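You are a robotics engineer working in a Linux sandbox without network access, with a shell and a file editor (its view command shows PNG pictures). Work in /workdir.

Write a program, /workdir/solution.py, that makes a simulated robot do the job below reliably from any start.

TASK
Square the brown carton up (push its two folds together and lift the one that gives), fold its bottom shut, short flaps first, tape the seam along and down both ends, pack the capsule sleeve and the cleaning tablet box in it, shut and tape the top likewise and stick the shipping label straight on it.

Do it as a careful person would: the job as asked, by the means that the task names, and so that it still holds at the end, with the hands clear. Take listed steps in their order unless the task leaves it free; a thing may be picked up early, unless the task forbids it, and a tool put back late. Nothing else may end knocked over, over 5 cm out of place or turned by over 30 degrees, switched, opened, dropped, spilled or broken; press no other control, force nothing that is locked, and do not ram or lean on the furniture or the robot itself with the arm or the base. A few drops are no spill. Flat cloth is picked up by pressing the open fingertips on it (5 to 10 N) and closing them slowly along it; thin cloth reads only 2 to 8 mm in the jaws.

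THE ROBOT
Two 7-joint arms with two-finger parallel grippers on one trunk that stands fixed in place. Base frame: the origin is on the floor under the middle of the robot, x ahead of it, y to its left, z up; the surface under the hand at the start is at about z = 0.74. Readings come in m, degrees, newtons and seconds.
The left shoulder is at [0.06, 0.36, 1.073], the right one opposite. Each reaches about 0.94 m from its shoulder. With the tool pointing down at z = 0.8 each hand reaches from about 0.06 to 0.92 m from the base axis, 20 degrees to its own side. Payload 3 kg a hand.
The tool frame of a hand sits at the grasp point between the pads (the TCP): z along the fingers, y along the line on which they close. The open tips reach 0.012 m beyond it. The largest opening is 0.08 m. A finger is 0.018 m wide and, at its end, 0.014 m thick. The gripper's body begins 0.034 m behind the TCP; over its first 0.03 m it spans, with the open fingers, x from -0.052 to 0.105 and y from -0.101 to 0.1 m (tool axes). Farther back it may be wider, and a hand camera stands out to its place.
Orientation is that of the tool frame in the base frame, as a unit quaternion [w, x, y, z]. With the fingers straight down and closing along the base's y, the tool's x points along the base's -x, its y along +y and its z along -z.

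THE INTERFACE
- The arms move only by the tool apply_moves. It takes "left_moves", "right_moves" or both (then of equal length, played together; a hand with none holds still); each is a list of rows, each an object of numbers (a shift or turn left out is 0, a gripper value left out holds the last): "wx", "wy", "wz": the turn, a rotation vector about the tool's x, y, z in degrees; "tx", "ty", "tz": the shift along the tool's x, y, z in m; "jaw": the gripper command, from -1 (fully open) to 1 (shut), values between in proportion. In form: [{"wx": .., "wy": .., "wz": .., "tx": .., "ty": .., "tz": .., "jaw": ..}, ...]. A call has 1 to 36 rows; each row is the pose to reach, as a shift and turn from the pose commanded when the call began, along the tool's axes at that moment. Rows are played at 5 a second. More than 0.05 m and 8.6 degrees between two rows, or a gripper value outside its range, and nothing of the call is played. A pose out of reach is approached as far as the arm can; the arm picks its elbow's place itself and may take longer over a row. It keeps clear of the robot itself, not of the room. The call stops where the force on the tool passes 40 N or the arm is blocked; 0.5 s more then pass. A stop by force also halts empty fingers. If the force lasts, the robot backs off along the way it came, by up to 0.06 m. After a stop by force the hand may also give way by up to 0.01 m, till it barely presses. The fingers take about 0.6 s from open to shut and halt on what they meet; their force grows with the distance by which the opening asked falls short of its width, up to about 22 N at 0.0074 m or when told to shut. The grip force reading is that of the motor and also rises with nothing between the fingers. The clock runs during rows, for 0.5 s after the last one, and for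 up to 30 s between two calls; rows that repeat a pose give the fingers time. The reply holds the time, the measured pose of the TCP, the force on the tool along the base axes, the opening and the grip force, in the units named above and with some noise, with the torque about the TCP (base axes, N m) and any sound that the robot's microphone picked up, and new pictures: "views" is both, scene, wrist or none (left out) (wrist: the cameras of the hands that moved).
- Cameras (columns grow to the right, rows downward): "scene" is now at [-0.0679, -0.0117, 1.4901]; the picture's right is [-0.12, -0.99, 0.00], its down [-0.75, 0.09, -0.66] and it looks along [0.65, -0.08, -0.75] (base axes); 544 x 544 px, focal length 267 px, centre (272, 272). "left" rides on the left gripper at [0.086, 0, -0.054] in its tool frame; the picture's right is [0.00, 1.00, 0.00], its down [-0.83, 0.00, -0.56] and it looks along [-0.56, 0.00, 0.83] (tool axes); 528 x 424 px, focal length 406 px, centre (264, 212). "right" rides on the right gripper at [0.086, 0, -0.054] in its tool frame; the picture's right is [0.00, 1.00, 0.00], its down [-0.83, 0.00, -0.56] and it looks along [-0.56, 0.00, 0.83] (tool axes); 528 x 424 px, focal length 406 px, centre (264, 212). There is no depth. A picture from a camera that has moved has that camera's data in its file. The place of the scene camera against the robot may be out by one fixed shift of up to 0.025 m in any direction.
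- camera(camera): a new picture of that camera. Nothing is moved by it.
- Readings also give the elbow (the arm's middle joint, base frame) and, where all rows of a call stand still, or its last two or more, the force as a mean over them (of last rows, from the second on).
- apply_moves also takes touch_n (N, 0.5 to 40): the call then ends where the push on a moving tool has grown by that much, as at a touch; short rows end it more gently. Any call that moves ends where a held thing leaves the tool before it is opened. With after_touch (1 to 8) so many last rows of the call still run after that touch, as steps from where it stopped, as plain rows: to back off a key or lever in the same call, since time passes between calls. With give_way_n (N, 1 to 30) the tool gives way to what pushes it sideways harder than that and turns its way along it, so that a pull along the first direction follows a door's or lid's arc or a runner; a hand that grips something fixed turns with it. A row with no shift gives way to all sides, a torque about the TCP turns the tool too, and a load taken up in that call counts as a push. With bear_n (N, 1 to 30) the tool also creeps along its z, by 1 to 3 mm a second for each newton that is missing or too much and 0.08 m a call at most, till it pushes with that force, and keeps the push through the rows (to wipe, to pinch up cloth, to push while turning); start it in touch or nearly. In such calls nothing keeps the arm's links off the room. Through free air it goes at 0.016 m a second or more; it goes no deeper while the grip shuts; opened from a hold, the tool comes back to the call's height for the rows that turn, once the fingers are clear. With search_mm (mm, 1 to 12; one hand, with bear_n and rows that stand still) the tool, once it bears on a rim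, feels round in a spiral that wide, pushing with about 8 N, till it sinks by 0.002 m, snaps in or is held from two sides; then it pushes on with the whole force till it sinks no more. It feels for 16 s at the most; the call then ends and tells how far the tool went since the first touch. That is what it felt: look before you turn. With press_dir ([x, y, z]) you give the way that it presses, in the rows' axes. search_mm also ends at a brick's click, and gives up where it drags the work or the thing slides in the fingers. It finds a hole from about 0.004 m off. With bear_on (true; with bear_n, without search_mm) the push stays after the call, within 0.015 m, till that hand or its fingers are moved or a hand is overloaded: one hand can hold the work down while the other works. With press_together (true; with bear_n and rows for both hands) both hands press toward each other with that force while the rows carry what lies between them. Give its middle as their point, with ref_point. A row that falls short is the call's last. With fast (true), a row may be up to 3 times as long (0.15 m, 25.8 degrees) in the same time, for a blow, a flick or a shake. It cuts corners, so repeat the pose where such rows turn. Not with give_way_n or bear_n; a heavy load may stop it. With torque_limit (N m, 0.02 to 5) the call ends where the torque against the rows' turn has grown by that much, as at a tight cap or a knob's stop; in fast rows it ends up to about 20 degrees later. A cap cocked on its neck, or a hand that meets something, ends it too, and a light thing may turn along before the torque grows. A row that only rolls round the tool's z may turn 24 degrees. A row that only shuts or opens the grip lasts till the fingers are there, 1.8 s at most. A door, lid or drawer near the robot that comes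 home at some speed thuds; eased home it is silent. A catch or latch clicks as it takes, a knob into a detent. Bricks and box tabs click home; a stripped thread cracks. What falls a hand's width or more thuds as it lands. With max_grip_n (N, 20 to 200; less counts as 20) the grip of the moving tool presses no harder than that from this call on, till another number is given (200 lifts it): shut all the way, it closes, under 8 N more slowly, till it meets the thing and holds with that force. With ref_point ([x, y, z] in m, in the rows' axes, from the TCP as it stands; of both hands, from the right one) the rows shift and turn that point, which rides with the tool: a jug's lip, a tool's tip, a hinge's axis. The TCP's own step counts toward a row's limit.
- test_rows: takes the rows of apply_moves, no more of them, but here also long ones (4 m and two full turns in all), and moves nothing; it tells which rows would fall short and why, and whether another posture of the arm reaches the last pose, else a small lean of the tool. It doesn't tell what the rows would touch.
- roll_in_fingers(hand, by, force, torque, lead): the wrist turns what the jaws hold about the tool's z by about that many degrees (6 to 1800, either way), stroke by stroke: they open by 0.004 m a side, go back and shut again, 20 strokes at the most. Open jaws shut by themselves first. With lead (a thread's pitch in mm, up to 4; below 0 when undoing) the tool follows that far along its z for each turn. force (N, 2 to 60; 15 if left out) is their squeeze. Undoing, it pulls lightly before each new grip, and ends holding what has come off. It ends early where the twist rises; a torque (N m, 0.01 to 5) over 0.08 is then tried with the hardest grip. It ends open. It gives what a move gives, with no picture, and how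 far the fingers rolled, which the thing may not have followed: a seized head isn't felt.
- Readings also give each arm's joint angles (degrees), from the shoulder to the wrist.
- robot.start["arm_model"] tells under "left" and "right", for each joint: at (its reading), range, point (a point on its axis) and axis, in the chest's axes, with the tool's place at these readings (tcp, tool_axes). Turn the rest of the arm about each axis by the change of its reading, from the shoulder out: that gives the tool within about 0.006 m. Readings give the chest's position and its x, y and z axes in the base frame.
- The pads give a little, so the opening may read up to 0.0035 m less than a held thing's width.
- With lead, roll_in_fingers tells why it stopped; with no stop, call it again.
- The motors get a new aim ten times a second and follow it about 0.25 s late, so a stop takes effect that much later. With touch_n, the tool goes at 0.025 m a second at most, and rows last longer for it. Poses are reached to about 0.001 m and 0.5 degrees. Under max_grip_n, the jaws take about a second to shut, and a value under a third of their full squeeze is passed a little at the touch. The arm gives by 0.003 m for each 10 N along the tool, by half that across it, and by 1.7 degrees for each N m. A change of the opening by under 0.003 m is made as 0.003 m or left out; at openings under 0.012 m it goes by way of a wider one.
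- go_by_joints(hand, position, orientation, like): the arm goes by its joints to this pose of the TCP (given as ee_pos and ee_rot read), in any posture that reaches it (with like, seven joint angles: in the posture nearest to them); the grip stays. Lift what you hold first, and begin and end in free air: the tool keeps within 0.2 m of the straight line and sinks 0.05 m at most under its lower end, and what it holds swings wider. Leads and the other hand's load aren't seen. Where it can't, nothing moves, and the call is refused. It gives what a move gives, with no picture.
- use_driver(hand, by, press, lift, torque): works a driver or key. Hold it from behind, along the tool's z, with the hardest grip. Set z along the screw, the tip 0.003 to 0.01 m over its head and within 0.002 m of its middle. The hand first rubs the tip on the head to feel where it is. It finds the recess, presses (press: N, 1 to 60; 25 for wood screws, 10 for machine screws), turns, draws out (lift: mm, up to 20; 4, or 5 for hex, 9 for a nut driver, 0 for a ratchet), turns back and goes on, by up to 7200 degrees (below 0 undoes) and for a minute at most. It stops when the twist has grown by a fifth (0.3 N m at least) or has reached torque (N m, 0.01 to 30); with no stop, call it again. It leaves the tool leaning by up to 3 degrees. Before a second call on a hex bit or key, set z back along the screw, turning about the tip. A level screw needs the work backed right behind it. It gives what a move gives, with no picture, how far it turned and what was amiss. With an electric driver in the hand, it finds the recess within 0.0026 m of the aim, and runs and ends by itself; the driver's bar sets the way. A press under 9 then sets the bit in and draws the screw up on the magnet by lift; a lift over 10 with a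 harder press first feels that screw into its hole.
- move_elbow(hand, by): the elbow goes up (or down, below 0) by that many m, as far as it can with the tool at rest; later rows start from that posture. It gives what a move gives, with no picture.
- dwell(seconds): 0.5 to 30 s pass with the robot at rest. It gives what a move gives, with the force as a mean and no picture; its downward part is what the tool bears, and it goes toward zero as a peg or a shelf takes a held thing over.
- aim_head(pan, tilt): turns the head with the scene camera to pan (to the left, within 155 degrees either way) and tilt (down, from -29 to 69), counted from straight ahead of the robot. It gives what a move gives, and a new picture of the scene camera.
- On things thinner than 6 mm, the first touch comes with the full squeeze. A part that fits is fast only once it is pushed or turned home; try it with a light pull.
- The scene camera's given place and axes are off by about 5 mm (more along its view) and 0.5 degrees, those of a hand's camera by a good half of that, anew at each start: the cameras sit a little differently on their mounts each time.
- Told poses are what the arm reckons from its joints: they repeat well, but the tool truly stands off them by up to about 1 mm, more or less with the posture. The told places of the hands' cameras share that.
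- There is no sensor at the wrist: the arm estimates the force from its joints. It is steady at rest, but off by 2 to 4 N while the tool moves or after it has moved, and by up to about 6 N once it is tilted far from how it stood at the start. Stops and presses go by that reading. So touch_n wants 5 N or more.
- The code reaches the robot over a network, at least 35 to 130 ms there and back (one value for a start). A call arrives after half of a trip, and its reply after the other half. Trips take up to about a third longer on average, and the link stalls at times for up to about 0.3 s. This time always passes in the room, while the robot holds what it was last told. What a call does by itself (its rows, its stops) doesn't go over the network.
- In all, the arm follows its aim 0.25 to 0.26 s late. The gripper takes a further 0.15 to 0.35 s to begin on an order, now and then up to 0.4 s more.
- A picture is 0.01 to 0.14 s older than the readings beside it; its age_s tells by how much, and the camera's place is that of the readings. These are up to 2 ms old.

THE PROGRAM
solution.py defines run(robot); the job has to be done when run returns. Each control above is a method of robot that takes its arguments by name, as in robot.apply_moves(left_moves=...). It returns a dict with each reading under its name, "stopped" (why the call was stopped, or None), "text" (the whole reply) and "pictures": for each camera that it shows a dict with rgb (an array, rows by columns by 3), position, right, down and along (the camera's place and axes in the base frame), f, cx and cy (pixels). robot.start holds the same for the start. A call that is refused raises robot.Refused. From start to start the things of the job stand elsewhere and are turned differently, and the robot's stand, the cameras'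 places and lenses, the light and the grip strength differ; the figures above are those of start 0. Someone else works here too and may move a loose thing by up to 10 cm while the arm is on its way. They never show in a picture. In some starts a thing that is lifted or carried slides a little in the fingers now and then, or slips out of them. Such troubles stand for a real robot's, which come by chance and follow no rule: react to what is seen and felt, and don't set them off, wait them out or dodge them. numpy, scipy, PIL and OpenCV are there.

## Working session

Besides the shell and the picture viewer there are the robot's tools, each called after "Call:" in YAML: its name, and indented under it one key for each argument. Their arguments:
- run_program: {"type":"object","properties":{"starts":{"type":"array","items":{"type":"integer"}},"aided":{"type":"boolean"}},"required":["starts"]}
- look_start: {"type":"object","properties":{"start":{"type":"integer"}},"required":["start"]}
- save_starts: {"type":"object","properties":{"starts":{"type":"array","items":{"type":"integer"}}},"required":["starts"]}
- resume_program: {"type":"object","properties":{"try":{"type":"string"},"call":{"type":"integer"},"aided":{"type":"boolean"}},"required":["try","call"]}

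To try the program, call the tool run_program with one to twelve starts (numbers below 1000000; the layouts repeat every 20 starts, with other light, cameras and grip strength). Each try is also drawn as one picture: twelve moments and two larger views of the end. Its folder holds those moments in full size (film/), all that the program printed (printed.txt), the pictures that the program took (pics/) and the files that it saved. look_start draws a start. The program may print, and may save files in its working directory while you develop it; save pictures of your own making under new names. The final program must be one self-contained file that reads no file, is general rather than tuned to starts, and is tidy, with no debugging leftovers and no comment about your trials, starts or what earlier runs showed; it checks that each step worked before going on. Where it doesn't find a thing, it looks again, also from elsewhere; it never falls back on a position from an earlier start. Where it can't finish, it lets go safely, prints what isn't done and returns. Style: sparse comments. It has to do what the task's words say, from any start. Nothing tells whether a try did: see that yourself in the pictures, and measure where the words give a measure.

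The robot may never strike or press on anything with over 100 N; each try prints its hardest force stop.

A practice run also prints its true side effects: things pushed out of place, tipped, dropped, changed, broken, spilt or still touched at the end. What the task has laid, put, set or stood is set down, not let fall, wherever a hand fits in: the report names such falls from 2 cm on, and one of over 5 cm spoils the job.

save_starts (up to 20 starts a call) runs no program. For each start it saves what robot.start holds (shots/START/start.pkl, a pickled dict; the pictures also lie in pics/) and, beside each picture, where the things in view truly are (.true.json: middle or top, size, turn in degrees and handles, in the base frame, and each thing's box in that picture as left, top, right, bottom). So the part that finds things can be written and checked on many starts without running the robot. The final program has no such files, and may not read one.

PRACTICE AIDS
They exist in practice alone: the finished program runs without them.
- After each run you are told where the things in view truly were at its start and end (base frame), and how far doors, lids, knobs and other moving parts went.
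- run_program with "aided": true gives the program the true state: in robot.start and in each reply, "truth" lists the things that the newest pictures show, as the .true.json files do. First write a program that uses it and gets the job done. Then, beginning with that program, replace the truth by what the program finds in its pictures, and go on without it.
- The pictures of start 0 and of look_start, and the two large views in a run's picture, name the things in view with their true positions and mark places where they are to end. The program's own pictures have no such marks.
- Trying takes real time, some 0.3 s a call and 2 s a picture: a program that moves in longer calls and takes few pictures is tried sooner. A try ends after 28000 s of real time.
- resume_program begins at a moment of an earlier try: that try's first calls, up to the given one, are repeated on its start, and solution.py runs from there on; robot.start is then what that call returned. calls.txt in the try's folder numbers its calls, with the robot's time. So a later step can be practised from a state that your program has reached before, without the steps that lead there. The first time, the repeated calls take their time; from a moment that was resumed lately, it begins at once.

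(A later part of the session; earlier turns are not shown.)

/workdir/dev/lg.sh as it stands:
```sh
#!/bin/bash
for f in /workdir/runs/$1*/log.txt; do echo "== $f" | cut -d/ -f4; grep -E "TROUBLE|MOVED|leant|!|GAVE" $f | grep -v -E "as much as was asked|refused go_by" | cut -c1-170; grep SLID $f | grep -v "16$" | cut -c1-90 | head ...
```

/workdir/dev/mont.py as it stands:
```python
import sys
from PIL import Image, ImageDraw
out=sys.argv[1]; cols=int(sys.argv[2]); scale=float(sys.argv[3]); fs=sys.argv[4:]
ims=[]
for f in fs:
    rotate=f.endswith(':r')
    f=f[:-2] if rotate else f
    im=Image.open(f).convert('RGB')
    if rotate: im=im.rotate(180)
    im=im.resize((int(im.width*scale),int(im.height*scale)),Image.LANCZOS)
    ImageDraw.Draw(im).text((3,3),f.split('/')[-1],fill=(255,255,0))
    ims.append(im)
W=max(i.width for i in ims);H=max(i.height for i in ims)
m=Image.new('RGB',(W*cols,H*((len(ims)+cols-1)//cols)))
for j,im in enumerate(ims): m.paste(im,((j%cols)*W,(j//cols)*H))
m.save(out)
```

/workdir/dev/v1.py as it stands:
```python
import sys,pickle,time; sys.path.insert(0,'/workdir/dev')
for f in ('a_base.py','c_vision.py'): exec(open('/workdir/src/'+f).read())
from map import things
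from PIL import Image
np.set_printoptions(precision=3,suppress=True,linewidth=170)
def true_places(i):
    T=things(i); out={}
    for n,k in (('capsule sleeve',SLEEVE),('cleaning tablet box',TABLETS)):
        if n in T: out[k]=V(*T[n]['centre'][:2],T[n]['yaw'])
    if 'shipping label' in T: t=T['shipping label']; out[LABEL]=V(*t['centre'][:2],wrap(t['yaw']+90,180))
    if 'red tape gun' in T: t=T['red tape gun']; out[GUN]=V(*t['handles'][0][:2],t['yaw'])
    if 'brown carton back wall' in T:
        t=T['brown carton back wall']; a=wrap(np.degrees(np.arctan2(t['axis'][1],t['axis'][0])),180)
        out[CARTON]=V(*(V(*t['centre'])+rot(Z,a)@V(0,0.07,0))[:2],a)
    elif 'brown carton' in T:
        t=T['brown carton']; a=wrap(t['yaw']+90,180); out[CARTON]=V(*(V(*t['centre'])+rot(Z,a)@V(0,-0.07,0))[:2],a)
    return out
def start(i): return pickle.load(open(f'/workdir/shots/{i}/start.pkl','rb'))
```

Call:
run_program:
  starts: [405,408,409,410,411,413,414,406]
  aided: true

```text
start 405: the program ran to its end; ended at 1021 s after 390 calls; force stops 0; side effects: none; picture: runs/114_start405/film.png
truly, at the start (base frame, m): capsule sleeve middle [0.49, 0.011, 0.76], turned -178.0 degrees; brown carton inside top [0.38, -0.151, 0.813], turned -84.0 degrees; cleaning tablet box middle [0.643, -0.125, 0.757], turned -69.0 degrees; shipping label middle [0.685, 0.177, 0.815], turned -102.0 degrees; label feeder middle [0.711, 0.171, 0.777], turned -102.0 degrees; long dark post middle [0.615, 0.355, 0.832], turned -90.0 degrees; long dark post middle [0.615, 0.405, 0.832], turned -90.0 degrees; brass thumb nut middle [0.535, 0.36, 0.75], turned -90.0 degrees; brown carton back top flap middle [0.524, -0.277, 0.751], turned to 0.0 degrees (shut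 90.0, open 0.0); brown carton back wall middle [0.438, -0.286, 0.751], turned to 178.0 degrees (shut 90.0, open 0.0); red tape gun middle [0.494, -0.471, 0.769], turned 2.0 degrees; brown carton left top flap middle [0.503, -0.108, 0.748], turned to 0.0 degrees (shut 90.0, open 0.0); brown carton back bottom flap middle [0.352, -0.294, 0.751], turned to 0.0 degrees (shut 90.0, open 0.0); brass thumb nut middle [0.535, 0.415, 0.75], turned -90.0 degrees; short pale post middle [0.615, 0.455, 0.818], turned -90.0 degrees; brown carton front top flap middle [0.51, -0.138, 0.742], turned to 0.0 degrees (shut 90.0, open 0.0)
truly, at the end (base frame, m): brown carton middle [0.502, -0.102, 0.793], turned -92.0 degrees; shipping label middle [0.459, -0.094, 0.845], turned -2.0 degrees; red tape gun middle [0.499, -0.473, 0.769], turned 2.0 degrees; long dark post middle [0.615, 0.355, 0.832], turned -90.0 degrees; long dark post middle [0.615, 0.405, 0.832], turned -90.0 degrees; pale shelf middle [0.42, 0.47, 0.745], turned -90.0 degrees; brass thumb nut middle [0.535, 0.36, 0.75], turned -90.0 degrees; brass thumb nut middle [0.535, 0.415, 0.75], turned -90.0 degrees; short pale post middle [0.615, 0.455, 0.818], turned -90.0 degrees; brown carton right top flap middle [0.428, -0.166, 0.839], turned to 90.0 degrees (shut 90.0, open 0.0); short pale post middle [0.615, 0.505, 0.818], turned -90.0 degrees; brown carton right wall middle [0.427, -0.202, 0.792], turned to 89.8 degrees (shut 90.0, open 0.0); folded orange t-shirt middle [0.522, -0.685, 0.791], turned -90.0 degrees; post rack middle [0.615, 0.43, 0.758], turned -90.0 degrees; folded orange t-shirt middle [0.522, -0.69, 0.771], turned -89.0 degrees; small carafe middle [0.445, 0.615, 0.774], turned -90.0 degrees
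truly, parts that move: brown carton back top flap turns from 90 (shut) to 0 (open) degrees: 0 at the start, -110.6 to 90.3 on the way, 90.3 at the end; brown carton back wall turns from 90 (shut) to 0 (open) degrees: 178 at the start, 47.7 to 178 on the way, 90.2 at the end; brown carton left top flap turns from 90 (shut) to 0 (open) degrees: 0 at the start, 0 to 135.6 on the way, 90 at the end; brown carton back bottom flap turns from 90 (shut) to 0 (open) degrees: 0 at the start, 0 to 90.4 on the way, 90.1 at the end; brown carton front top flap turns from 90 (shut) to 0 (open) degrees: 0 at the start, -110.3 to 90.3 on the way, 90.3 at the end; brown carton front bottom flap turns from 90 (shut) to 0 (open) degrees: 0 at the start, 0 to 90.4 on the way, 90 at the end; brown carton left bottom flap turns from 90 (shut) to 0 (open) degrees: 0 at the start, 0 to 147.7 on the way, 89.7 at the end; brown carton left wall turns from 90 (shut) to 0 (open) degrees: 2 at the start, 2 to 132.3 on the way, 89.8 at the end
Trouble in the step 'spread the top's long flaps': the carton seems to have been moved
  TROUBLE c195 ['spread_flaps', 'bend', 'confirm']
  MOVED cap calls 335 336 t890 [ 0.467 -0.08   0.767] [ 0.459 -0.101  0.767] tcp 0.14>0.14
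  MOVED tab calls 335 336 t890 [ 0.415 -0.097  0.765] [ 0.407 -0.115  0.765] tcp 0.12>0.12
END 16

start 408: the program ran to its end; ended at 169 s after 114 calls; force stops 0; side effects: none; picture: runs/114_start408/film.png
truly, at the start (base frame, m): brown carton middle [0.406, 0.029, 0.742], turned -99.0 degrees; capsule sleeve middle [0.59, 0.075, 0.76], turned 122.0 degrees; brown carton inside top [0.362, 0.036, 0.813], turned -99.0 degrees; cleaning tablet box middle [0.684, -0.082, 0.757], turned 78.0 degrees; shipping label middle [0.585, 0.302, 0.815], turned -95.0 degrees; brown carton back top flap middle [0.47, -0.122, 0.751], turned to 0.0 degrees (shut 90.0, open 0.0); red tape gun middle [0.546, -0.328, 0.769], turned 4.0 degrees; brown carton front top flap middle [0.491, 0.016, 0.742], turned to 0.0 degrees (shut 90.0, open 0.0); brown carton back wall middle [0.385, -0.109, 0.751], turned to 178.0 degrees (shut 90.0, open 0.0); brown carton left top flap middle [0.492, 0.046, 0.748], turned to 0.0 degrees (shut 90.0, open 0.0); label feeder middle [0.611, 0.3, 0.777], turned -95.0 degrees; brown carton left wall middle [0.411, 0.059, 0.748], turned to 2.0 degrees (shut 90.0, open 0.0); long dark post middle [0.615, 0.505, 0.832], turned -90.0 degrees; leaflet middle [0.866, 0.085, 0.873], turned -97.0 degrees; brown carton back bottom flap middle [0.3, -0.096, 0.751], turned to 0.0 degrees (shut 90.0, open 0.0); long dark post middle [0.615, 0.555, 0.832], turned -90.0 degrees
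truly, at the end (base frame, m): brown carton middle [0.406, 0.029, 0.742], turned -99.0 degrees; capsule sleeve middle [0.59, 0.075, 0.76], turned 122.0 degrees; brown carton inside top [0.362, 0.036, 0.813], turned -99.0 degrees; cleaning tablet box middle [0.684, -0.082, 0.757], turned 78.0 degrees; shipping label middle [0.585, 0.302, 0.815], turned -95.0 degrees; folded orange t-shirt middle [0.522, -0.535, 0.791], turned -90.0 degrees; folded orange t-shirt middle [0.522, -0.54, 0.771], turned -89.0 degrees; folded orange t-shirt middle [0.521, -0.533, 0.75], turned -91.0 degrees; long dark post middle [0.615, 0.505, 0.832], turned -90.0 degrees; label feeder middle [0.611, 0.3, 0.777], turned -95.0 degrees; red tape gun middle [0.546, -0.328, 0.769], turned 4.0 degrees; brass thumb nut middle [0.535, 0.51, 0.75], turned -90.0 degrees; long dark post middle [0.615, 0.555, 0.832], turned -90.0 degrees; brass thumb nut middle [0.535, 0.565, 0.75], turned -90.0 degrees; pale shelf middle [0.42, 0.62, 0.745], turned -90.0 degrees; short pale post middle [0.615, 0.605, 0.818], turned -90.0 degrees
truly, parts that move: brown carton back top flap turns from 90 (shut) to 0 (open) degrees: 0 at the start, 0 to 0 on the way, 0 at the end; brown carton front top flap turns from 90 (shut) to 0 (open) degrees: 0 at the start, 0 to 0 on the way, 0 at the end; brown carton back wall turns from 90 (shut) to 0 (open) degrees: 178 at the start, 178 to 178 on the way, 178 at the end; brown carton left top flap turns from 90 (shut) to 0 (open) degrees: 0 at the start, 0 to 0 on the way, 0 at the end; brown carton left wall turns from 90 (shut) to 0 (open) degrees: 2 at the start, 2 to 2 on the way, 2 at the end; brown carton back bottom flap turns from 90 (shut) to 0 (open) degrees: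 0 at the start, 0 to 0 on the way, 0 at the end; brown carton left bottom flap turns from 90 (shut) to 0 (open) degrees: 0 at the start, 0 to 0 on the way, 0 at the end; brown carton front bottom flap turns from 90 (shut) to 0 (open) degrees: 0 at the start, 0 to 0 on the way, 0 at the end
Trouble in the step 'look the table over': the carton wasn't found
  TROUBLE c22 ['survey', 'search']
Trouble in the step 'look the table over': the carton wasn't found
  TROUBLE c44 ['survey', 'search']
Trouble in the step 'look the table over': the carton wasn't found
  TROUBLE c66 ['survey', 'search']
Trouble in the step 'look the table over': the carton wasn't found
  TROUBLE c90 ['survey', 'search']
Trouble in the step 'look the table over': the carton wasn't found
  TROUBLE c112 ['survey', 'search']
GAVE UP 0

start 409: the program ran to its end; ended at 1041 s after 401 calls; force stops 0; side effects: capsule sleeve was let fall 2 cm into its place; cleaning tablet box was let fall 3 cm into its place; picture: runs/114_start409/film.png
truly, at the start (base frame, m): capsule sleeve middle [0.553, -0.036, 0.76], turned -96.0 degrees; brown carton inside top [0.35, -0.05, 0.813], turned -90.0 degrees; cleaning tablet box middle [0.594, -0.161, 0.757], turned -174.0 degrees; shipping label middle [0.545, 0.21, 0.815], turned -90.0 degrees; label feeder middle [0.571, 0.21, 0.777], turned -90.0 degrees; long dark post middle [0.565, 0.405, 0.832], turned -90.0 degrees; long dark post middle [0.565, 0.455, 0.832], turned -90.0 degrees; red tape gun middle [0.459, -0.426, 0.769], turned 10.0 degrees; brown carton back top flap middle [0.481, -0.19, 0.751], turned to 0.0 degrees (shut 90.0, open 0.0); brown carton left top flap middle [0.477, -0.02, 0.748], turned to 0.0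 degrees (shut 90.0, open 0.0); brown carton back wall middle [0.395, -0.19, 0.751], turned to 178.0 degrees (shut 90.0, open 0.0); brown carton front top flap middle [0.481, -0.05, 0.742], turned to 0.0 degrees (shut 90.0, open 0.0); short pale post middle [0.565, 0.505, 0.818], turned -90.0 degrees; brown carton left wall middle [0.395, -0.02, 0.748], turned to 2.0 degrees (shut 90.0, open 0.0); post rack middle [0.565, 0.48, 0.758], turned -90.0 degrees; brown carton back bottom flap middle [0.309, -0.19, 0.751], turned to 0.0 degrees (shut 90.0, open 0.0)
truly, at the end (base frame, m): brown carton middle [0.517, -0.087, 0.792], turned -83.0 degrees; shipping label middle [0.472, -0.092, 0.845], turned 7.0 degrees; long dark post middle [0.565, 0.405, 0.832], turned -90.0 degrees; long dark post middle [0.565, 0.455, 0.832], turned -90.0 degrees; red tape gun middle [0.463, -0.423, 0.769], turned 11.0 degrees; folded orange t-shirt middle [0.472, -0.635, 0.791], turned -90.0 degrees; short pale post middle [0.565, 0.505, 0.818], turned -90.0 degrees; brass thumb nut middle [0.485, 0.465, 0.75], turned -90.0 degrees; folded orange t-shirt middle [0.472, -0.64, 0.771], turned -89.0 degrees; pale shelf middle [0.37, 0.52, 0.745], turned -90.0 degrees; folded orange t-shirt middle [0.471, -0.633, 0.75], turned -91.0 degrees; short pale post middle [0.565, 0.555, 0.818], turned -90.0 degrees; label feeder middle [0.571, 0.21, 0.777], turned -90.0 degrees; post rack middle [0.565, 0.48, 0.758], turned -90.0 degrees; brown carton right top flap middle [0.454, -0.161, 0.839], turned to 90.0 degrees (shut 90.0, open 0.0); brown carton right wall middle [0.458, -0.197, 0.792], turned to 89.8 degrees (shut 90.0, open 0.0)
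truly, parts that move: brown carton back top flap turns from 90 (shut) to 0 (open) degrees: 0 at the start, -111.2 to 90.3 on the way, 90.3 at the end; brown carton left top flap turns from 90 (shut) to 0 (open) degrees: 0 at the start, 0 to 135.9 on the way, 90 at the end; brown carton back wall turns from 90 (shut) to 0 (open) degrees: 178 at the start, 47.7 to 178 on the way, 90.2 at the end; brown carton front top flap turns from 90 (shut) to 0 (open) degrees: 0 at the start, -111.4 to 90.3 on the way, 90.3 at the end; brown carton left wall turns from 90 (shut) to 0 (open) degrees: 2 at the start, 2 to 132.3 on the way, 89.8 at the end; brown carton back bottom flap turns from 90 (shut) to 0 (open) degrees: 0 at the start, -1.5 to 90.4 on the way, 90 at the end; brown carton right wall turns from 90 (shut) to 0 (open) degrees: 2 at the start, 2 to 89.9 on the way, 89.8 at the end; brown carton front bottom flap turns from 90 (shut) to 0 (open) degrees: 0 at the start, -1.5 to 90.4 on the way, 90 at the end
  car 0.447 -0.109 [  0.6  -0.2 -17.2] m0.61 err 7 -0 -3.3 bb0 bw94 lb-0 lw86
  car 0.445 -0.109 [  0.6   0.  -16. ] m0.61 err 5 -0 -3.3 bb0 bw94 lb-0 lw86
Trouble in the step 'fold the bottom's short flaps': the flaps don't stand as they should
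  TROUBLE c105 ['see_flaps']
Trouble in the step 'fold the bottom's short flaps': the flaps don't stand as they should
  TROUBLE c111 ['see_flaps']
Trouble in the step 'fold the bottom's short flaps': the flaps don't stand as they should
  TROUBLE c117 ['see_flaps']
Trouble in the step 'fold the bottom's short flaps': the flaps don't stand as they should
  TROUBLE c123 ['see_flaps']
  car 0.499 -0.108 [  1.5  85.  -96.2] m0.63 err 60 0 -2.8 bb-2 bw93 lb98 lw87
END 16

start 410: the program ran to its end; ended at 922 s after 359 calls; force stops 0; side effects: capsule sleeve was let fall 2 cm into its place; cleaning tablet box was let fall 3 cm into its place; picture: runs/114_start410/film.png
truly, at the start (base frame, m): capsule sleeve middle [0.54, 0.107, 0.76], turned -180.0 degrees; brown carton inside top [0.4, -0.05, 0.813], turned -90.0 degrees; cleaning tablet box middle [0.628, -0.133, 0.757], turned -94.0 degrees; shipping label middle [0.595, 0.21, 0.815], turned -90.0 degrees; brown carton back top flap middle [0.531, -0.19, 0.751], turned to 0.0 degrees (shut 90.0, open 0.0); label feeder middle [0.621, 0.21, 0.777], turned -90.0 degrees; long dark post middle [0.615, 0.405, 0.832], turned -90.0 degrees; brown carton back wall middle [0.445, -0.19, 0.751], turned to 178.0 degrees (shut 90.0, open 0.0); red tape gun middle [0.509, -0.426, 0.769], turned 10.0 degrees; long dark post middle [0.615, 0.455, 0.832], turned -90.0 degrees; brown carton back bottom flap middle [0.359, -0.19, 0.751], turned to 0.0 degrees (shut 90.0, open 0.0); brown carton front top flap middle [0.531, -0.05, 0.742], turned to 0.0 degrees (shut 90.0, open 0.0); brown carton left top flap middle [0.527, -0.02, 0.748], turned to 0.0 degrees (shut 90.0, open 0.0); leaflet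 middle [0.819, -0.12, 0.873], turned -90.0 degrees; brown carton left wall middle [0.445, -0.02, 0.748], turned to 2.0 degrees (shut 90.0, open 0.0); short pale post middle [0.615, 0.505, 0.818], turned -90.0 degrees
truly, at the end (base frame, m): brown carton middle [0.496, -0.063, 0.792], turned -89.0 degrees; shipping label middle [0.451, -0.058, 0.845], turned 1.0 degrees; long dark post middle [0.615, 0.405, 0.832], turned -90.0 degrees; red tape gun middle [0.513, -0.428, 0.769], turned 11.0 degrees; long dark post middle [0.615, 0.455, 0.832], turned -90.0 degrees; folded orange t-shirt middle [0.522, -0.635, 0.791], turned -90.0 degrees; brass thumb nut middle [0.535, 0.41, 0.75], turned -90.0 degrees; pale shelf middle [0.42, 0.52, 0.745], turned -90.0 degrees; brass thumb nut middle [0.535, 0.465, 0.75], turned -90.0 degrees; folded orange t-shirt middle [0.522, -0.64, 0.771], turned -89.0 degrees; short pale post middle [0.615, 0.505, 0.818], turned -90.0 degrees; folded orange t-shirt middle [0.521, -0.634, 0.75], turned -91.0 degrees; short pale post middle [0.615, 0.555, 0.818], turned -90.0 degrees; brown carton right top flap middle [0.425, -0.131, 0.839], turned to 90.0 degrees (shut 90.0, open 0.0); brown carton right wall middle [0.426, -0.167, 0.792], turned to 89.8 degrees (shut 90.0, open 0.0); label feeder middle [0.62, 0.211, 0.777], turned -90.0 degrees
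truly, parts that move: brown carton back top flap turns from 90 (shut) to 0 (open) degrees: 0 at the start, -112.5 to 90.3 on the way, 90.3 at the end; brown carton back wall turns from 90 (shut) to 0 (open) degrees: 178 at the start, 48.1 to 178 on the way, 90.2 at the end; brown carton back bottom flap turns from 90 (shut) to 0 (open) degrees: 0 at the start, 0 to 90.4 on the way, 90 at the end; brown carton front top flap turns from 90 (shut) to 0 (open) degrees: 0 at the start, -111.7 to 90.3 on the way, 90.3 at the end; brown carton left top flap turns from 90 (shut) to 0 (open) degrees: 0 at the start, 0 to 135.8 on the way, 90 at the end; brown carton left wall turns from 90 (shut) to 0 (open) degrees: 2 at the start, 2 to 131.9 on the way, 89.8 at the end; brown carton right wall turns from 90 (shut) to 0 (open) degrees: 2 at the start, 2 to 89.8 on the way, 89.8 at the end; brown carton right bottom flap turns from 90 (shut) to 0 (open) degrees: -0 at the start, -0 to 91.7 on the way, 89.8 at the end
END 16

start 411: the program ran to its end; ended at 966 s after 365 calls; force stops 0; side effects: none; picture: runs/114_start411/film.png
truly, at the start (base frame, m): capsule sleeve middle [0.482, 0.165, 0.76], turned -106.0 degrees; brown carton inside top [0.4, -0.1, 0.813], turned -90.0 degrees; cleaning tablet box middle [0.633, -0.168, 0.757], turned 64.0 degrees; shipping label middle [0.595, 0.16, 0.815], turned -90.0 degrees; long dark post middle [0.615, 0.355, 0.832], turned -90.0 degrees; red tape gun middle [0.509, -0.476, 0.769], turned 10.0 degrees; label feeder middle [0.621, 0.16, 0.777], turned -90.0 degrees; brown carton back top flap middle [0.531, -0.24, 0.751], turned to 0.0 degrees (shut 90.0, open 0.0); long dark post middle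 [0.615, 0.405, 0.832], turned -90.0 degrees; brown carton back wall middle [0.445, -0.24, 0.751], turned to 178.0 degrees (shut 90.0, open 0.0); leaflet middle [0.819, -0.17, 0.873], turned -90.0 degrees; brass thumb nut middle [0.535, 0.36, 0.75], turned -90.0 degrees; short pale post middle [0.615, 0.455, 0.818], turned -90.0 degrees; brown carton back bottom flap middle [0.359, -0.24, 0.751], turned to 0.0 degrees (shut 90.0, open 0.0); brown carton front top flap middle [0.531, -0.1, 0.742], turned to 0.0 degrees (shut 90.0, open 0.0); brass thumb nut middle [0.535, 0.415, 0.75], turned -90.0 degrees
truly, at the end (base frame, m): brown carton middle [0.499, -0.12, 0.792], turned -89.0 degrees; shipping label middle [0.454, -0.123, 0.845], turned 1.0 degrees; long dark post middle [0.615, 0.355, 0.832], turned -90.0 degrees; long dark post middle [0.615, 0.405, 0.832], turned -90.0 degrees; red tape gun middle [0.514, -0.477, 0.769], turned 11.0 degrees; pale shelf middle [0.42, 0.47, 0.745], turned -90.0 degrees; brass thumb nut middle [0.535, 0.36, 0.75], turned -90.0 degrees; brass thumb nut middle [0.535, 0.415, 0.75], turned -90.0 degrees; brown carton right top flap middle [0.428, -0.187, 0.839], turned to 90.0 degrees (shut 90.0, open 0.0); short pale post middle [0.615, 0.455, 0.818], turned -90.0 degrees; brown carton right wall middle [0.428, -0.223, 0.792], turned to 89.8 degrees (shut 90.0, open 0.0); short pale post middle [0.615, 0.505, 0.818], turned -90.0 degrees; folded orange t-shirt middle [0.521, -0.685, 0.791], turned -90.0 degrees; post rack middle [0.615, 0.43, 0.758], turned -90.0 degrees; folded orange t-shirt middle [0.522, -0.69, 0.771], turned -89.0 degrees; small carafe middle [0.445, 0.615, 0.774], turned -90.0 degrees
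truly, parts that move: brown carton back top flap turns from 90 (shut) to 0 (open) degrees: 0 at the start, -111.9 to 90.2 on the way, 90.2 at the end; brown carton back wall turns from 90 (shut) to 0 (open) degrees: 178 at the start, 47.3 to 178 on the way, 90.2 at the end; brown carton back bottom flap turns from 90 (shut) to 0 (open) degrees: 0 at the start, 0 to 90.4 on the way, 90 at the end; brown carton front top flap turns from 90 (shut) to 0 (open) degrees: 0 at the start, -111.8 to 90.3 on the way, 90.3 at the end; brown carton front bottom flap turns from 90 (shut) to 0 (open) degrees: 0 at the start, 0 to 90.3 on the way, 90 at the end; brown carton left top flap turns from 90 (shut) to 0 (open) degrees: 0 at the start, 0 to 135.7 on the way, 90 at the end; brown carton left wall turns from 90 (shut) to 0 (open) degrees: 2 at the start, 2 to 132.7 on the way, 89.8 at the end; brown carton left bottom flap turns from 90 (shut) to 0 (open) degrees: 0 at the start, 0 to 151.7 on the way, 89.7 at the end
Trouble in the step 'spread the top's long flaps': the carton seems to have been moved
  TROUBLE c185 ['spread_flaps', 'bend', 'confirm']
END 16

start 413: the program ran to its end; ended at 1213 s after 496 calls; force stops 0; side effects: capsule sleeve was let fall 2 cm into its place; cleaning tablet box was let fall 3 cm into its place; picture: runs/114_start413/film.png
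truly, at the start (base frame, m): capsule sleeve middle [0.613, -0.055, 0.76], turned -119.0 degrees; brown carton inside top [0.347, -0.037, 0.813], turned -100.0 degrees; cleaning tablet box middle [0.622, -0.233, 0.757], turned -96.0 degrees; shipping label middle [0.516, 0.185, 0.815], turned -80.0 degrees; long dark post middle [0.565, 0.355, 0.832], turned -90.0 degrees; label feeder middle [0.542, 0.19, 0.777], turned -80.0 degrees; long dark post middle [0.565, 0.405, 0.832], turned -90.0 degrees; short pale post middle [0.565, 0.455, 0.818], turned -90.0 degrees; red tape gun middle [0.429, -0.45, 0.769], turned 16.0 degrees; brass thumb nut middle [0.485, 0.36, 0.75], turned -90.0 degrees; post rack middle [0.565, 0.43, 0.758], turned -90.0 degrees; brown carton back top flap middle [0.451, -0.198, 0.751], turned to 0.0 degrees (shut 90.0, open 0.0); brass thumb nut middle [0.485, 0.415, 0.75], turned -90.0 degrees; short pale post middle [0.565, 0.505, 0.818], turned -90.0 degrees; brown carton left top flap middle [0.478, -0.03, 0.748], turned to 0.0 degrees (shut 90.0, open 0.0); leaflet middle [0.802, -0.075, 0.873], turned -85.0 degrees
truly, at the end (base frame, m): brown carton middle [0.522, -0.133, 0.792], turned -91.0 degrees; shipping label middle [0.479, -0.128, 0.845], turned -1.0 degrees; long dark post middle [0.565, 0.355, 0.832], turned -90.0 degrees; long dark post middle [0.565, 0.405, 0.832], turned -90.0 degrees; red tape gun middle [0.44, -0.448, 0.769], turned 17.0 degrees; short pale post middle [0.565, 0.455, 0.818], turned -90.0 degrees; brass thumb nut middle [0.485, 0.36, 0.75], turned -90.0 degrees; brass thumb nut middle [0.485, 0.415, 0.75], turned -90.0 degrees; pale shelf middle [0.37, 0.47, 0.745], turned -90.0 degrees;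 short pale post middle [0.565, 0.505, 0.818], turned -90.0 degrees; brown carton right top flap middle [0.449, -0.198, 0.839], turned to 90.0 degrees (shut 90.0, open 0.0); brown carton right wall middle [0.448, -0.234, 0.792], turned to 89.8 degrees (shut 90.0, open 0.0); folded orange t-shirt middle [0.472, -0.685, 0.791], turned -90.0 degrees; post rack middle [0.565, 0.43, 0.758], turned -90.0 degrees; label feeder middle [0.542, 0.19, 0.777], turned -80.0 degrees; folded orange t-shirt middle [0.472, -0.69, 0.771], turned -89.0 degrees
truly, parts that move: brown carton back top flap turns from 90 (shut) to 0 (open) degrees: 0 at the start, -111.5 to 90.3 on the way, 90.3 at the end; brown carton left top flap turns from 90 (shut) to 0 (open) degrees: 0 at the start, -0.1 to 135.8 on the way, 90 at the end; brown carton back wall turns from 90 (shut) to 0 (open) degrees: 178 at the start, 48 to 178 on the way, 90.2 at the end; brown carton back bottom flap turns from 90 (shut) to 0 (open) degrees: 0 at the start, 0 to 90.4 on the way, 90 at the end; brown carton front top flap turns from 90 (shut) to 0 (open) degrees: 0 at the start, -110.6 to 90.4 on the way, 90.3 at the end; brown carton left wall turns from 90 (shut) to 0 (open) degrees: 2 at the start, 2 to 132 on the way, 89.8 at the end; brown carton right top flap turns from 90 (shut) to 0 (open) degrees: -0 at the start, -0 to 90 on the way, 90 at the end; brown carton left bottom flap turns from 90 (shut) to 0 (open) degrees: 0 at the start, -0.1 to 150.8 on the way, 89.7 at the end
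Trouble in the step 'tape the top': the tape doesn't run down both ends
  TROUBLE c324 ['see_tape']
Trouble in the step 'tape the top': the tape doesn't run down both ends
  TROUBLE c392 ['see_tape']
END 16

start 414: the program ran to its end; ended at 949 s after 362 calls; force stops 0; side effects: cleaning tablet box was let fall 3 cm into its place; picture: runs/114_start414/film.png
truly, at the start (base frame, m): brown carton middle [0.445, -0.05, 0.742], turned -90.0 degrees; capsule sleeve middle [0.65, -0.02, 0.76], turned -87.0 degrees; brown carton inside top [0.4, -0.05, 0.813], turned -90.0 degrees; cleaning tablet box middle [0.61, -0.207, 0.757], turned 77.0 degrees; shipping label middle [0.595, 0.21, 0.815], turned -90.0 degrees; label feeder middle [0.621, 0.21, 0.777], turned -90.0 degrees; brown carton back wall middle [0.445, -0.19, 0.751], turned to 178.0 degrees (shut 90.0, open 0.0); brown carton back top flap middle [0.531, -0.19, 0.751], turned to 0.0 degrees (shut 90.0, open 0.0); long dark post middle [0.615, 0.405, 0.832], turned -90.0 degrees; red tape gun middle [0.509, -0.426, 0.769], turned 10.0 degrees; brown carton back bottom flap middle [0.359, -0.19, 0.751], turned to 0.0 degrees (shut 90.0, open 0.0); brown carton left top flap middle [0.527, -0.02, 0.748], turned to 0.0 degrees (shut 90.0, open 0.0); brown carton left wall middle [0.445, -0.02, 0.748], turned to 2.0 degrees (shut 90.0, open 0.0); brass thumb nut middle [0.535, 0.41, 0.75], turned -90.0 degrees; long dark post middle [0.615, 0.455, 0.832], turned -90.0 degrees; brown carton left bottom flap middle [0.363, -0.02, 0.748], turned to 0.0 degrees (shut 90.0, open 0.0)
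truly, at the end (base frame, m): brown carton middle [0.49, -0.096, 0.792], turned -95.0 degrees; shipping label middle [0.449, -0.088, 0.845], turned -6.0 degrees; long dark post middle [0.615, 0.405, 0.832], turned -90.0 degrees; red tape gun middle [0.512, -0.424, 0.769], turned 11.0 degrees; long dark post middle [0.615, 0.455, 0.832], turned -90.0 degrees; folded orange t-shirt middle [0.522, -0.635, 0.791], turned -90.0 degrees; brass thumb nut middle [0.535, 0.41, 0.75], turned -90.0 degrees; pale shelf middle [0.42, 0.52, 0.745], turned -90.0 degrees; brass thumb nut middle [0.535, 0.465, 0.75], turned -90.0 degrees; folded orange t-shirt middle [0.522, -0.64, 0.771], turned -89.0 degrees; short pale post middle [0.615, 0.505, 0.818], turned -90.0 degrees; brown carton right top flap middle [0.413, -0.156, 0.839], turned to 90.0 degrees (shut 90.0, open 0.0); brown carton right wall middle [0.41, -0.192, 0.792], turned to 89.8 degrees (shut 90.0, open 0.0); folded orange t-shirt middle [0.521, -0.633, 0.75], turned -91.0 degrees; short pale post middle [0.615, 0.555, 0.818], turned -90.0 degrees; label feeder middle [0.621, 0.211, 0.777], turned -90.0 degrees
truly, parts that move: brown carton back wall turns from 90 (shut) to 0 (open) degrees: 178 at the start, 48 to 178 on the way, 90.2 at the end; brown carton back top flap turns from 90 (shut) to 0 (open) degrees: 0 at the start, -112 to 90.4 on the way, 90.3 at the end; brown carton back bottom flap turns from 90 (shut) to 0 (open) degrees: 0 at the start, 0 to 90.4 on the way, 90 at the end; brown carton left top flap turns from 90 (shut) to 0 (open) degrees: 0 at the start, 0 to 135.2 on the way, 89.9 at the end; brown carton left wall turns from 90 (shut) to 0 (open) degrees: 2 at the start, 2 to 132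 on the way, 89.8 at the end; brown carton left bottom flap turns from 90 (shut) to 0 (open) degrees: 0 at the start, 0 to 145.2 on the way, 89.7 at the end; brown carton front top flap turns from 90 (shut) to 0 (open) degrees: 0 at the start, -111.6 to 90.3 on the way, 90.3 at the end; brown carton front bottom flap turns from 90 (shut) to 0 (open) degrees: 0 at the start, 0 to 90.4 on the way, 90 at the end
  MOVED cap calls 310 311 t824 [ 0.461 -0.068  0.767] [ 0.449 -0.086  0.767] tcp 0.13>0.13
  MOVED tab calls 310 311 t824 [ 0.405 -0.086  0.765] [ 0.393 -0.103  0.765] tcp 0.12>0.12
END 16

start 406: the program ran to its end; ended at 1007 s after 384 calls; force stops 0; side effects: capsule sleeve was let fall 2 cm into its place; cleaning tablet box was let fall 2 cm into its place; picture: runs/114_start406/film.png
truly, at the start (base frame, m): brown carton middle [0.398, -0.096, 0.742], turned -105.0 degrees; capsule sleeve middle [0.608, -0.056, 0.76], turned 70.0 degrees; brown carton inside top [0.355, -0.084, 0.813], turned -105.0 degrees; cleaning tablet box middle [0.575, -0.263, 0.757], turned -141.0 degrees; shipping label middle [0.416, 0.271, 0.815], turned -129.0 degrees; brown carton back top flap middle [0.444, -0.254, 0.751], turned to 0.0 degrees (shut 90.0, open 0.0); brown carton back wall middle [0.361, -0.231, 0.751], turned to 178.0 degrees (shut 90.0, open 0.0); red tape gun middle [0.584, -0.427, 0.769], turned 0.0 degrees; brown carton front top flap middle [0.481, -0.119, 0.742], turned to 0.0 degrees (shut 90.0, open 0.0); label feeder middle [0.437, 0.255, 0.777], turned -129.0 degrees; brown carton left top flap middle [0.485, -0.089, 0.748], turned to 0.0 degrees (shut 90.0, open 0.0); brown carton back bottom flap middle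 [0.277, -0.208, 0.751], turned to 0.0 degrees (shut 90.0, open 0.0); brown carton left wall middle [0.406, -0.067, 0.748], turned to 2.0 degrees (shut 90.0, open 0.0); long dark post middle [0.565, 0.405, 0.832], turned -90.0 degrees; brown carton front bottom flap middle [0.315, -0.073, 0.742], turned to 0.0 degrees (shut 90.0, open 0.0); brown carton left bottom flap middle [0.326, -0.045, 0.748], turned to 0.0 degrees (shut 90.0, open 0.0)
truly, at the end (base frame, m): brown carton middle [0.501, -0.123, 0.793], turned -92.0 degrees; shipping label middle [0.459, -0.117, 0.845], turned -1.0 degrees; long dark post middle [0.565, 0.405, 0.832], turned -90.0 degrees; label feeder middle [0.437, 0.255, 0.777], turned -129.0 degrees; long dark post middle [0.565, 0.455, 0.832], turned -90.0 degrees; folded orange t-shirt middle [0.472, -0.635, 0.791], turned -90.0 degrees; brass thumb nut middle [0.485, 0.41, 0.75], turned -90.0 degrees; short pale post middle [0.565, 0.505, 0.818], turned -90.0 degrees; brass thumb nut middle [0.485, 0.465, 0.75], turned -90.0 degrees; folded orange t-shirt middle [0.472, -0.64, 0.771], turned -89.0 degrees; pale shelf middle [0.37, 0.52, 0.745], turned -90.0 degrees; brown carton right top flap middle [0.426, -0.187, 0.839], turned to 90.0 degrees (shut 90.0, open 0.0); brown carton right wall middle [0.425, -0.222, 0.792], turned to 89.8 degrees (shut 90.0, open 0.0); folded orange t-shirt middle [0.471, -0.633, 0.75], turned -91.0 degrees; short pale post middle [0.565, 0.555, 0.818], turned -90.0 degrees; steel collar middle [0.485, 0.525, 0.744], turned -90.0 degrees
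truly, parts that move: brown carton back top flap turns from 90 (shut) to 0 (open) degrees: 0 at the start, -111 to 90.3 on the way, 90.3 at the end; brown carton back wall turns from 90 (shut) to 0 (open) degrees: 178 at the start, 47.4 to 178 on the way, 90.2 at the end; brown carton front top flap turns from 90 (shut) to 0 (open) degrees: 0 at the start, -112 to 90.3 on the way, 90.3 at the end; brown carton left top flap turns from 90 (shut) to 0 (open) degrees: 0 at the start, 0 to 136 on the way, 90 at the end; brown carton back bottom flap turns from 90 (shut) to 0 (open) degrees: 0 at the start, 0 to 90.4 on the way, 90 at the end; brown carton left wall turns from 90 (shut) to 0 (open) degrees: 2 at the start, 2 to 132.6 on the way, 89.8 at the end; brown carton front bottom flap turns from 90 (shut) to 0 (open) degrees: 0 at the start, 0 to 90.4 on the way, 90 at the end; brown carton left bottom flap turns from 90 (shut) to 0 (open) degrees: 0 at the start, 0 to 151.2 on the way, 89.7 at the end
  MOVED cap calls 335 336 t892 [ 0.466 -0.101  0.767] [ 0.458 -0.118  0.767] tcp 0.14>0.14
  MOVED tab calls 335 336 t892 [ 0.405 -0.076  0.764] [ 0.397 -0.092  0.764] tcp 0.11>0.11
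END 16
```

```bash
cd /workdir; dev/lg.sh 114 | cut -c1-150; ls runs/114_start408/pics | head -12; python dev/mont.py /tmp/m.png 3 0.9 $(ls runs/114_start408/pics/*.png | head -9)
```

```text
114_start405
  TROUBLE c195 ['spread_flaps', 'bend', 'confirm']
  MOVED cap calls 335 336 t890 [ 0.467 -0.08   0.767] [ 0.459 -0.101  0.767] tcp 0.14>0.14
  MOVED tab calls 335 336 t890 [ 0.415 -0.097  0.765] [ 0.407 -0.115  0.765] tcp 0.12>0.12
  SLID 22 tab [ 1. -2. 14.] [ 1. -3. 19.] -60.0 0
  SLID 229 cap [44. -0. 42.] [52. -0. 31.] 87.0 17
tails [0.455 0.467] tails [0.415 0.544] | label 0.458 -0.093 [87.8] m0.89 err -1 1 -0.2 | lamp 0.04
114_start406
  MOVED cap calls 335 336 t892 [ 0.466 -0.101  0.767] [ 0.458 -0.118  0.767] tcp 0.14>0.14
  MOVED tab calls 335 336 t892 [ 0.405 -0.076  0.764] [ 0.397 -0.092  0.764] tcp 0.11>0.11
  SLID 140 gun [-37.  16.  12.] [-37.  20.  10.] 95.0 90
  SLID 142 gun [-37.  20.  10.] [-40.  17.  11.] -94.0 90
tails [0.471 0.375] tails [0.424 0.311] | label 0.459 -0.116 [89.5] m0.99 err 0 1 0.5 | lamp 0.04
114_start408
  TROUBLE c22 ['survey', 'search']
  TROUBLE c44 ['survey', 'search']
  TROUBLE c66 ['survey', 'search']
  TROUBLE c90 ['survey', 'search']
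  TROUBLE c112 ['survey', 'search']
GAVE UP 0
| label | lamp 0.07
114_start409
  TROUBLE c105 ['see_flaps']
  TROUBLE c111 ['see_flaps']
  TROUBLE c117 ['see_flaps']
  TROUBLE c123 ['see_flaps']
tails [0.393 0.354] tails [0.417 0.209] | label 0.473 -0.093 [97.5] m0.98 err 1 -1 0.5 | lamp 0.04
114_start410
  SLID 210 cap [45.  1. 42.] [53.  0. 31.] 88.0 17
tails [0.383 0.275] tails [0.352 0.263] | label 0.449 -0.059 [91.1] m0.92 err -2 -1 0.1 | lamp 0.04
114_start411
  TROUBLE c185 ['spread_flaps', 'bend', 'confirm']
tails [0.555 0.294] tails [0.505 0.343] | label 0.453 -0.124 [90.9] m0.96 err -1 -1 -0.1 | lamp 0.04
114_start413
  TROUBLE c324 ['see_tape']
  TROUBLE c392 ['see_tape']
  SLID 155 gun [-36.  17.  12.] [-39.  14.  11.] 86.0 90
  SLID 159 gun [-39.  14.  11.] [-39.  17.  13.] 16.0 0
  SLID 217 cap [44.  0. 41.] [52. -0. 31.] -92.0 17
  SLID 373 gun [-36.  17.  12.] [-38.  12.  11.] 89.0 91
  SLID 376 gun [-38.  12.  11.] [-38.  17.  12.] 89.0 90
  SLID 422 gun [-37.  17.  12.] [-35.  21.  11.] 84.0 90
  SLID 423 gun [-35.  21.  11.] [-38.  17.  11.] -92.0 90
  SLID 441 gun [-38.  17.  11.] [-40.  12.  11.] 89.0 92
tails [0.462 0.407] tails [0.015 0.218] tails [0.009 0.224] tails [0.425 0.219] | label 0.479 -0.127 [88.8] m0.99 err -0 1 -0.2 | lamp 0.02
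114_start414
  MOVED cap calls 310 311 t824 [ 0.461 -0.068  0.767] [ 0.449 -0.086  0.767] tcp 0.13>0.13
  MOVED tab calls 310 311 t824 [ 0.405 -0.086  0.765] [ 0.393 -0.103  0.765] tcp 0.12>0.12
  SLID 33 cap [-1. -2. 15.] [-2. -5. 20.] -30.0 0
tails [0.441 0.307] tails [0.423 0.257] | label 0.449 -0.086 [84.] m0.87 err 0 2 -0.0 | lamp 0.04
000_left.json
000_left.png
000_right.json
000_right.png
000_scene.json
000_scene.png
005_left.json
005_left.png
006_right.json
006_right.png
008_left.json
008_left.png
```

View /tmp/m.png

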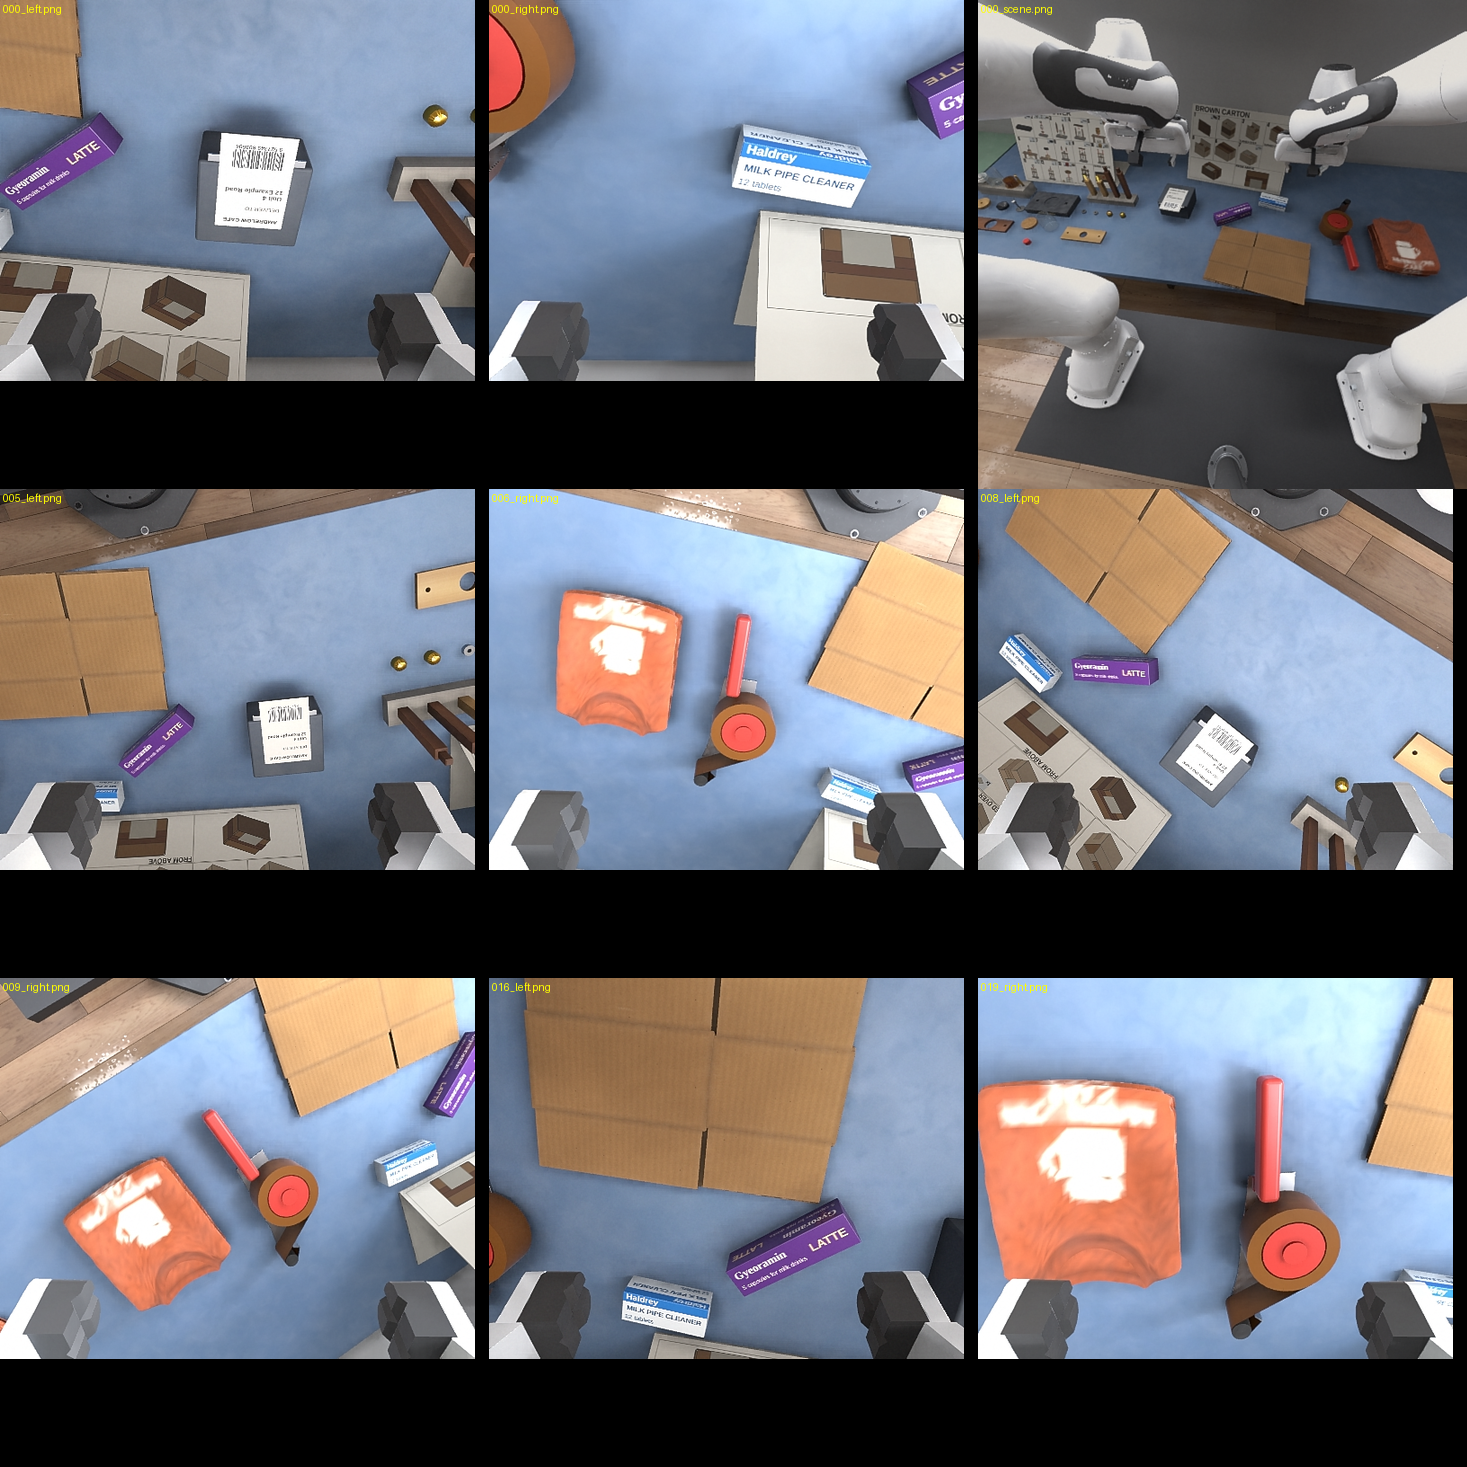

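```bash
cd /workdir && cat dev/s1.py | head -40; cat dev/tools.py | head -30
```

```text
import sys,pickle,time,glob,json; sys.path.insert(0,'/workdir/dev')
from v1 import *
for f in ('b_motion.py','d_poses.py','e_plan.py','f_job.py'): exec(open('/workdir/src/'+f).read())
for f in ('a_base.py','c_vision.py'): exec(open('/workdir/src/'+f).read())
def pic(f):
    j=json.load(open(f[:-4]+'.json')); j['rgb']=np.array(Image.open(f).convert('RGB')); return j
def surveys():
    out={}
    for d in sorted([d for d in glob.glob('/workdir/runs/*_start*') if int(d.split('/')[-1][:3])>=76 and (glob.glob(d+'/state0.pkl') or '086' in d)]):
        i=int(d.split('start')[1])%20; fs={h:sorted(glob.glob(f'{d}/pics/*_{h}.png')) for h in HANDS}
        if all(len(v)>1 for v in fs.values()) and i not in out: out[i]={h:fs[h][1] for h in HANDS}
    return dict(sorted(out.items()))
def views_of(fs):
    P={h:pic(fs[h]) for h in HANDS}; lens={h:Lens() for h in HANDS}
    for h in HANDS: lens[h].find_shift([P[h]],0.08)
    edge=float(np.percentile(sum((View(P[h],lens[h]).table_starts() for h in HANDS),[]),25))
    return [View(P[h],lens[h],edge) for h in HANDS],edge,P
if __name__=='__main__':
    for i,fs in surveys().items():
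        views,edge,P=views_of(fs); T=true_places(i%40 if i<40 else i%20); s=f'{i} '
        for name,shape in SHAPES.items():
            rs=[v.search(name,shape) for v in views]; k=int(rs[1][0]>rs[0][0]); m,p=rs[k]
            e='--' if p is None or name not in T else '%.0f %.0f %.0f'%(*(p-T[name])[:2]*1000,wrap(p[2]-T[name][2],180))
            s+=f'| {name[:3]} {"LR"[k]}{m:.2f} {e} '
        print(s)
import json, numpy as np, cv2
from PIL import Image, ImageDraw
def load(png):
    d=json.load(open(png[:-4]+'.json'))
    p={k:(np.array(v,float) if isinstance(v,list) else v) for k,v in d.items()}
    p['rgb']=np.array(Image.open(png).convert('RGB'))
    return p
def project(p,P):
    d=np.asarray(P)-p['position']
    z=d@p['along']
    return np.stack([p['cx']+p['f']*(d@p['right'])/z,p['cy']+p['f']*(d@p['down'])/z],-1)
def ray(p,u,v):
    return p['along']+p['right']*(u-p['cx'])/p['f']+p['down']*(v-p['cy'])/p['f']
def onz(p,u,v,z):
    r=ray(p,u,v); return p['position']+r*(z-p['position'][2])/r[2]
def rectify(p,o,ex,ey,xr,yr,res,grid=0.01,lab=2):
    xs=np.arange(xr[0],xr[1],res); ys=np.arange(yr[1],yr[0],-res)
    P=np.asarray(o)+xs[None,:,None]*np.asarray(ex)+ys[:,None,None]*np.asarray(ey)
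    uv=(project(p,P)-0.5).astype(np.float32)
    im=Image.fromarray(cv2.remap(p['rgb'],uv[...,0],uv[...,1],cv2.INTER_CUBIC))
    d=ImageDraw.Draw(im,'RGBA')
    if grid:
        for k in range(int(np.ceil(xr[0]/grid)),int(xr[1]/grid)+1):
            u=(k*grid-xr[0])/res; d.line([(u,0),(u,im.height)],fill=(255,255,0,110 if k%5==0 else 45))
            if k%lab==0: d.text((u+1,0),f'{k*grid*1000:.0f}',fill=(255,255,0))
        for k in range(int(np.ceil(yr[0]/grid)),int(yr[1]/grid)+1):
            v=(yr[1]-k*grid)/res; d.line([(0,v),(im.width,v)],fill=(255,255,0,110 if k%5==0 else 45))
            if k%lab==0: d.text((0,v),f'{k*grid*1000:.0f}',fill=(255,255,0))
    return im
def stack(ims,cols=1):
```

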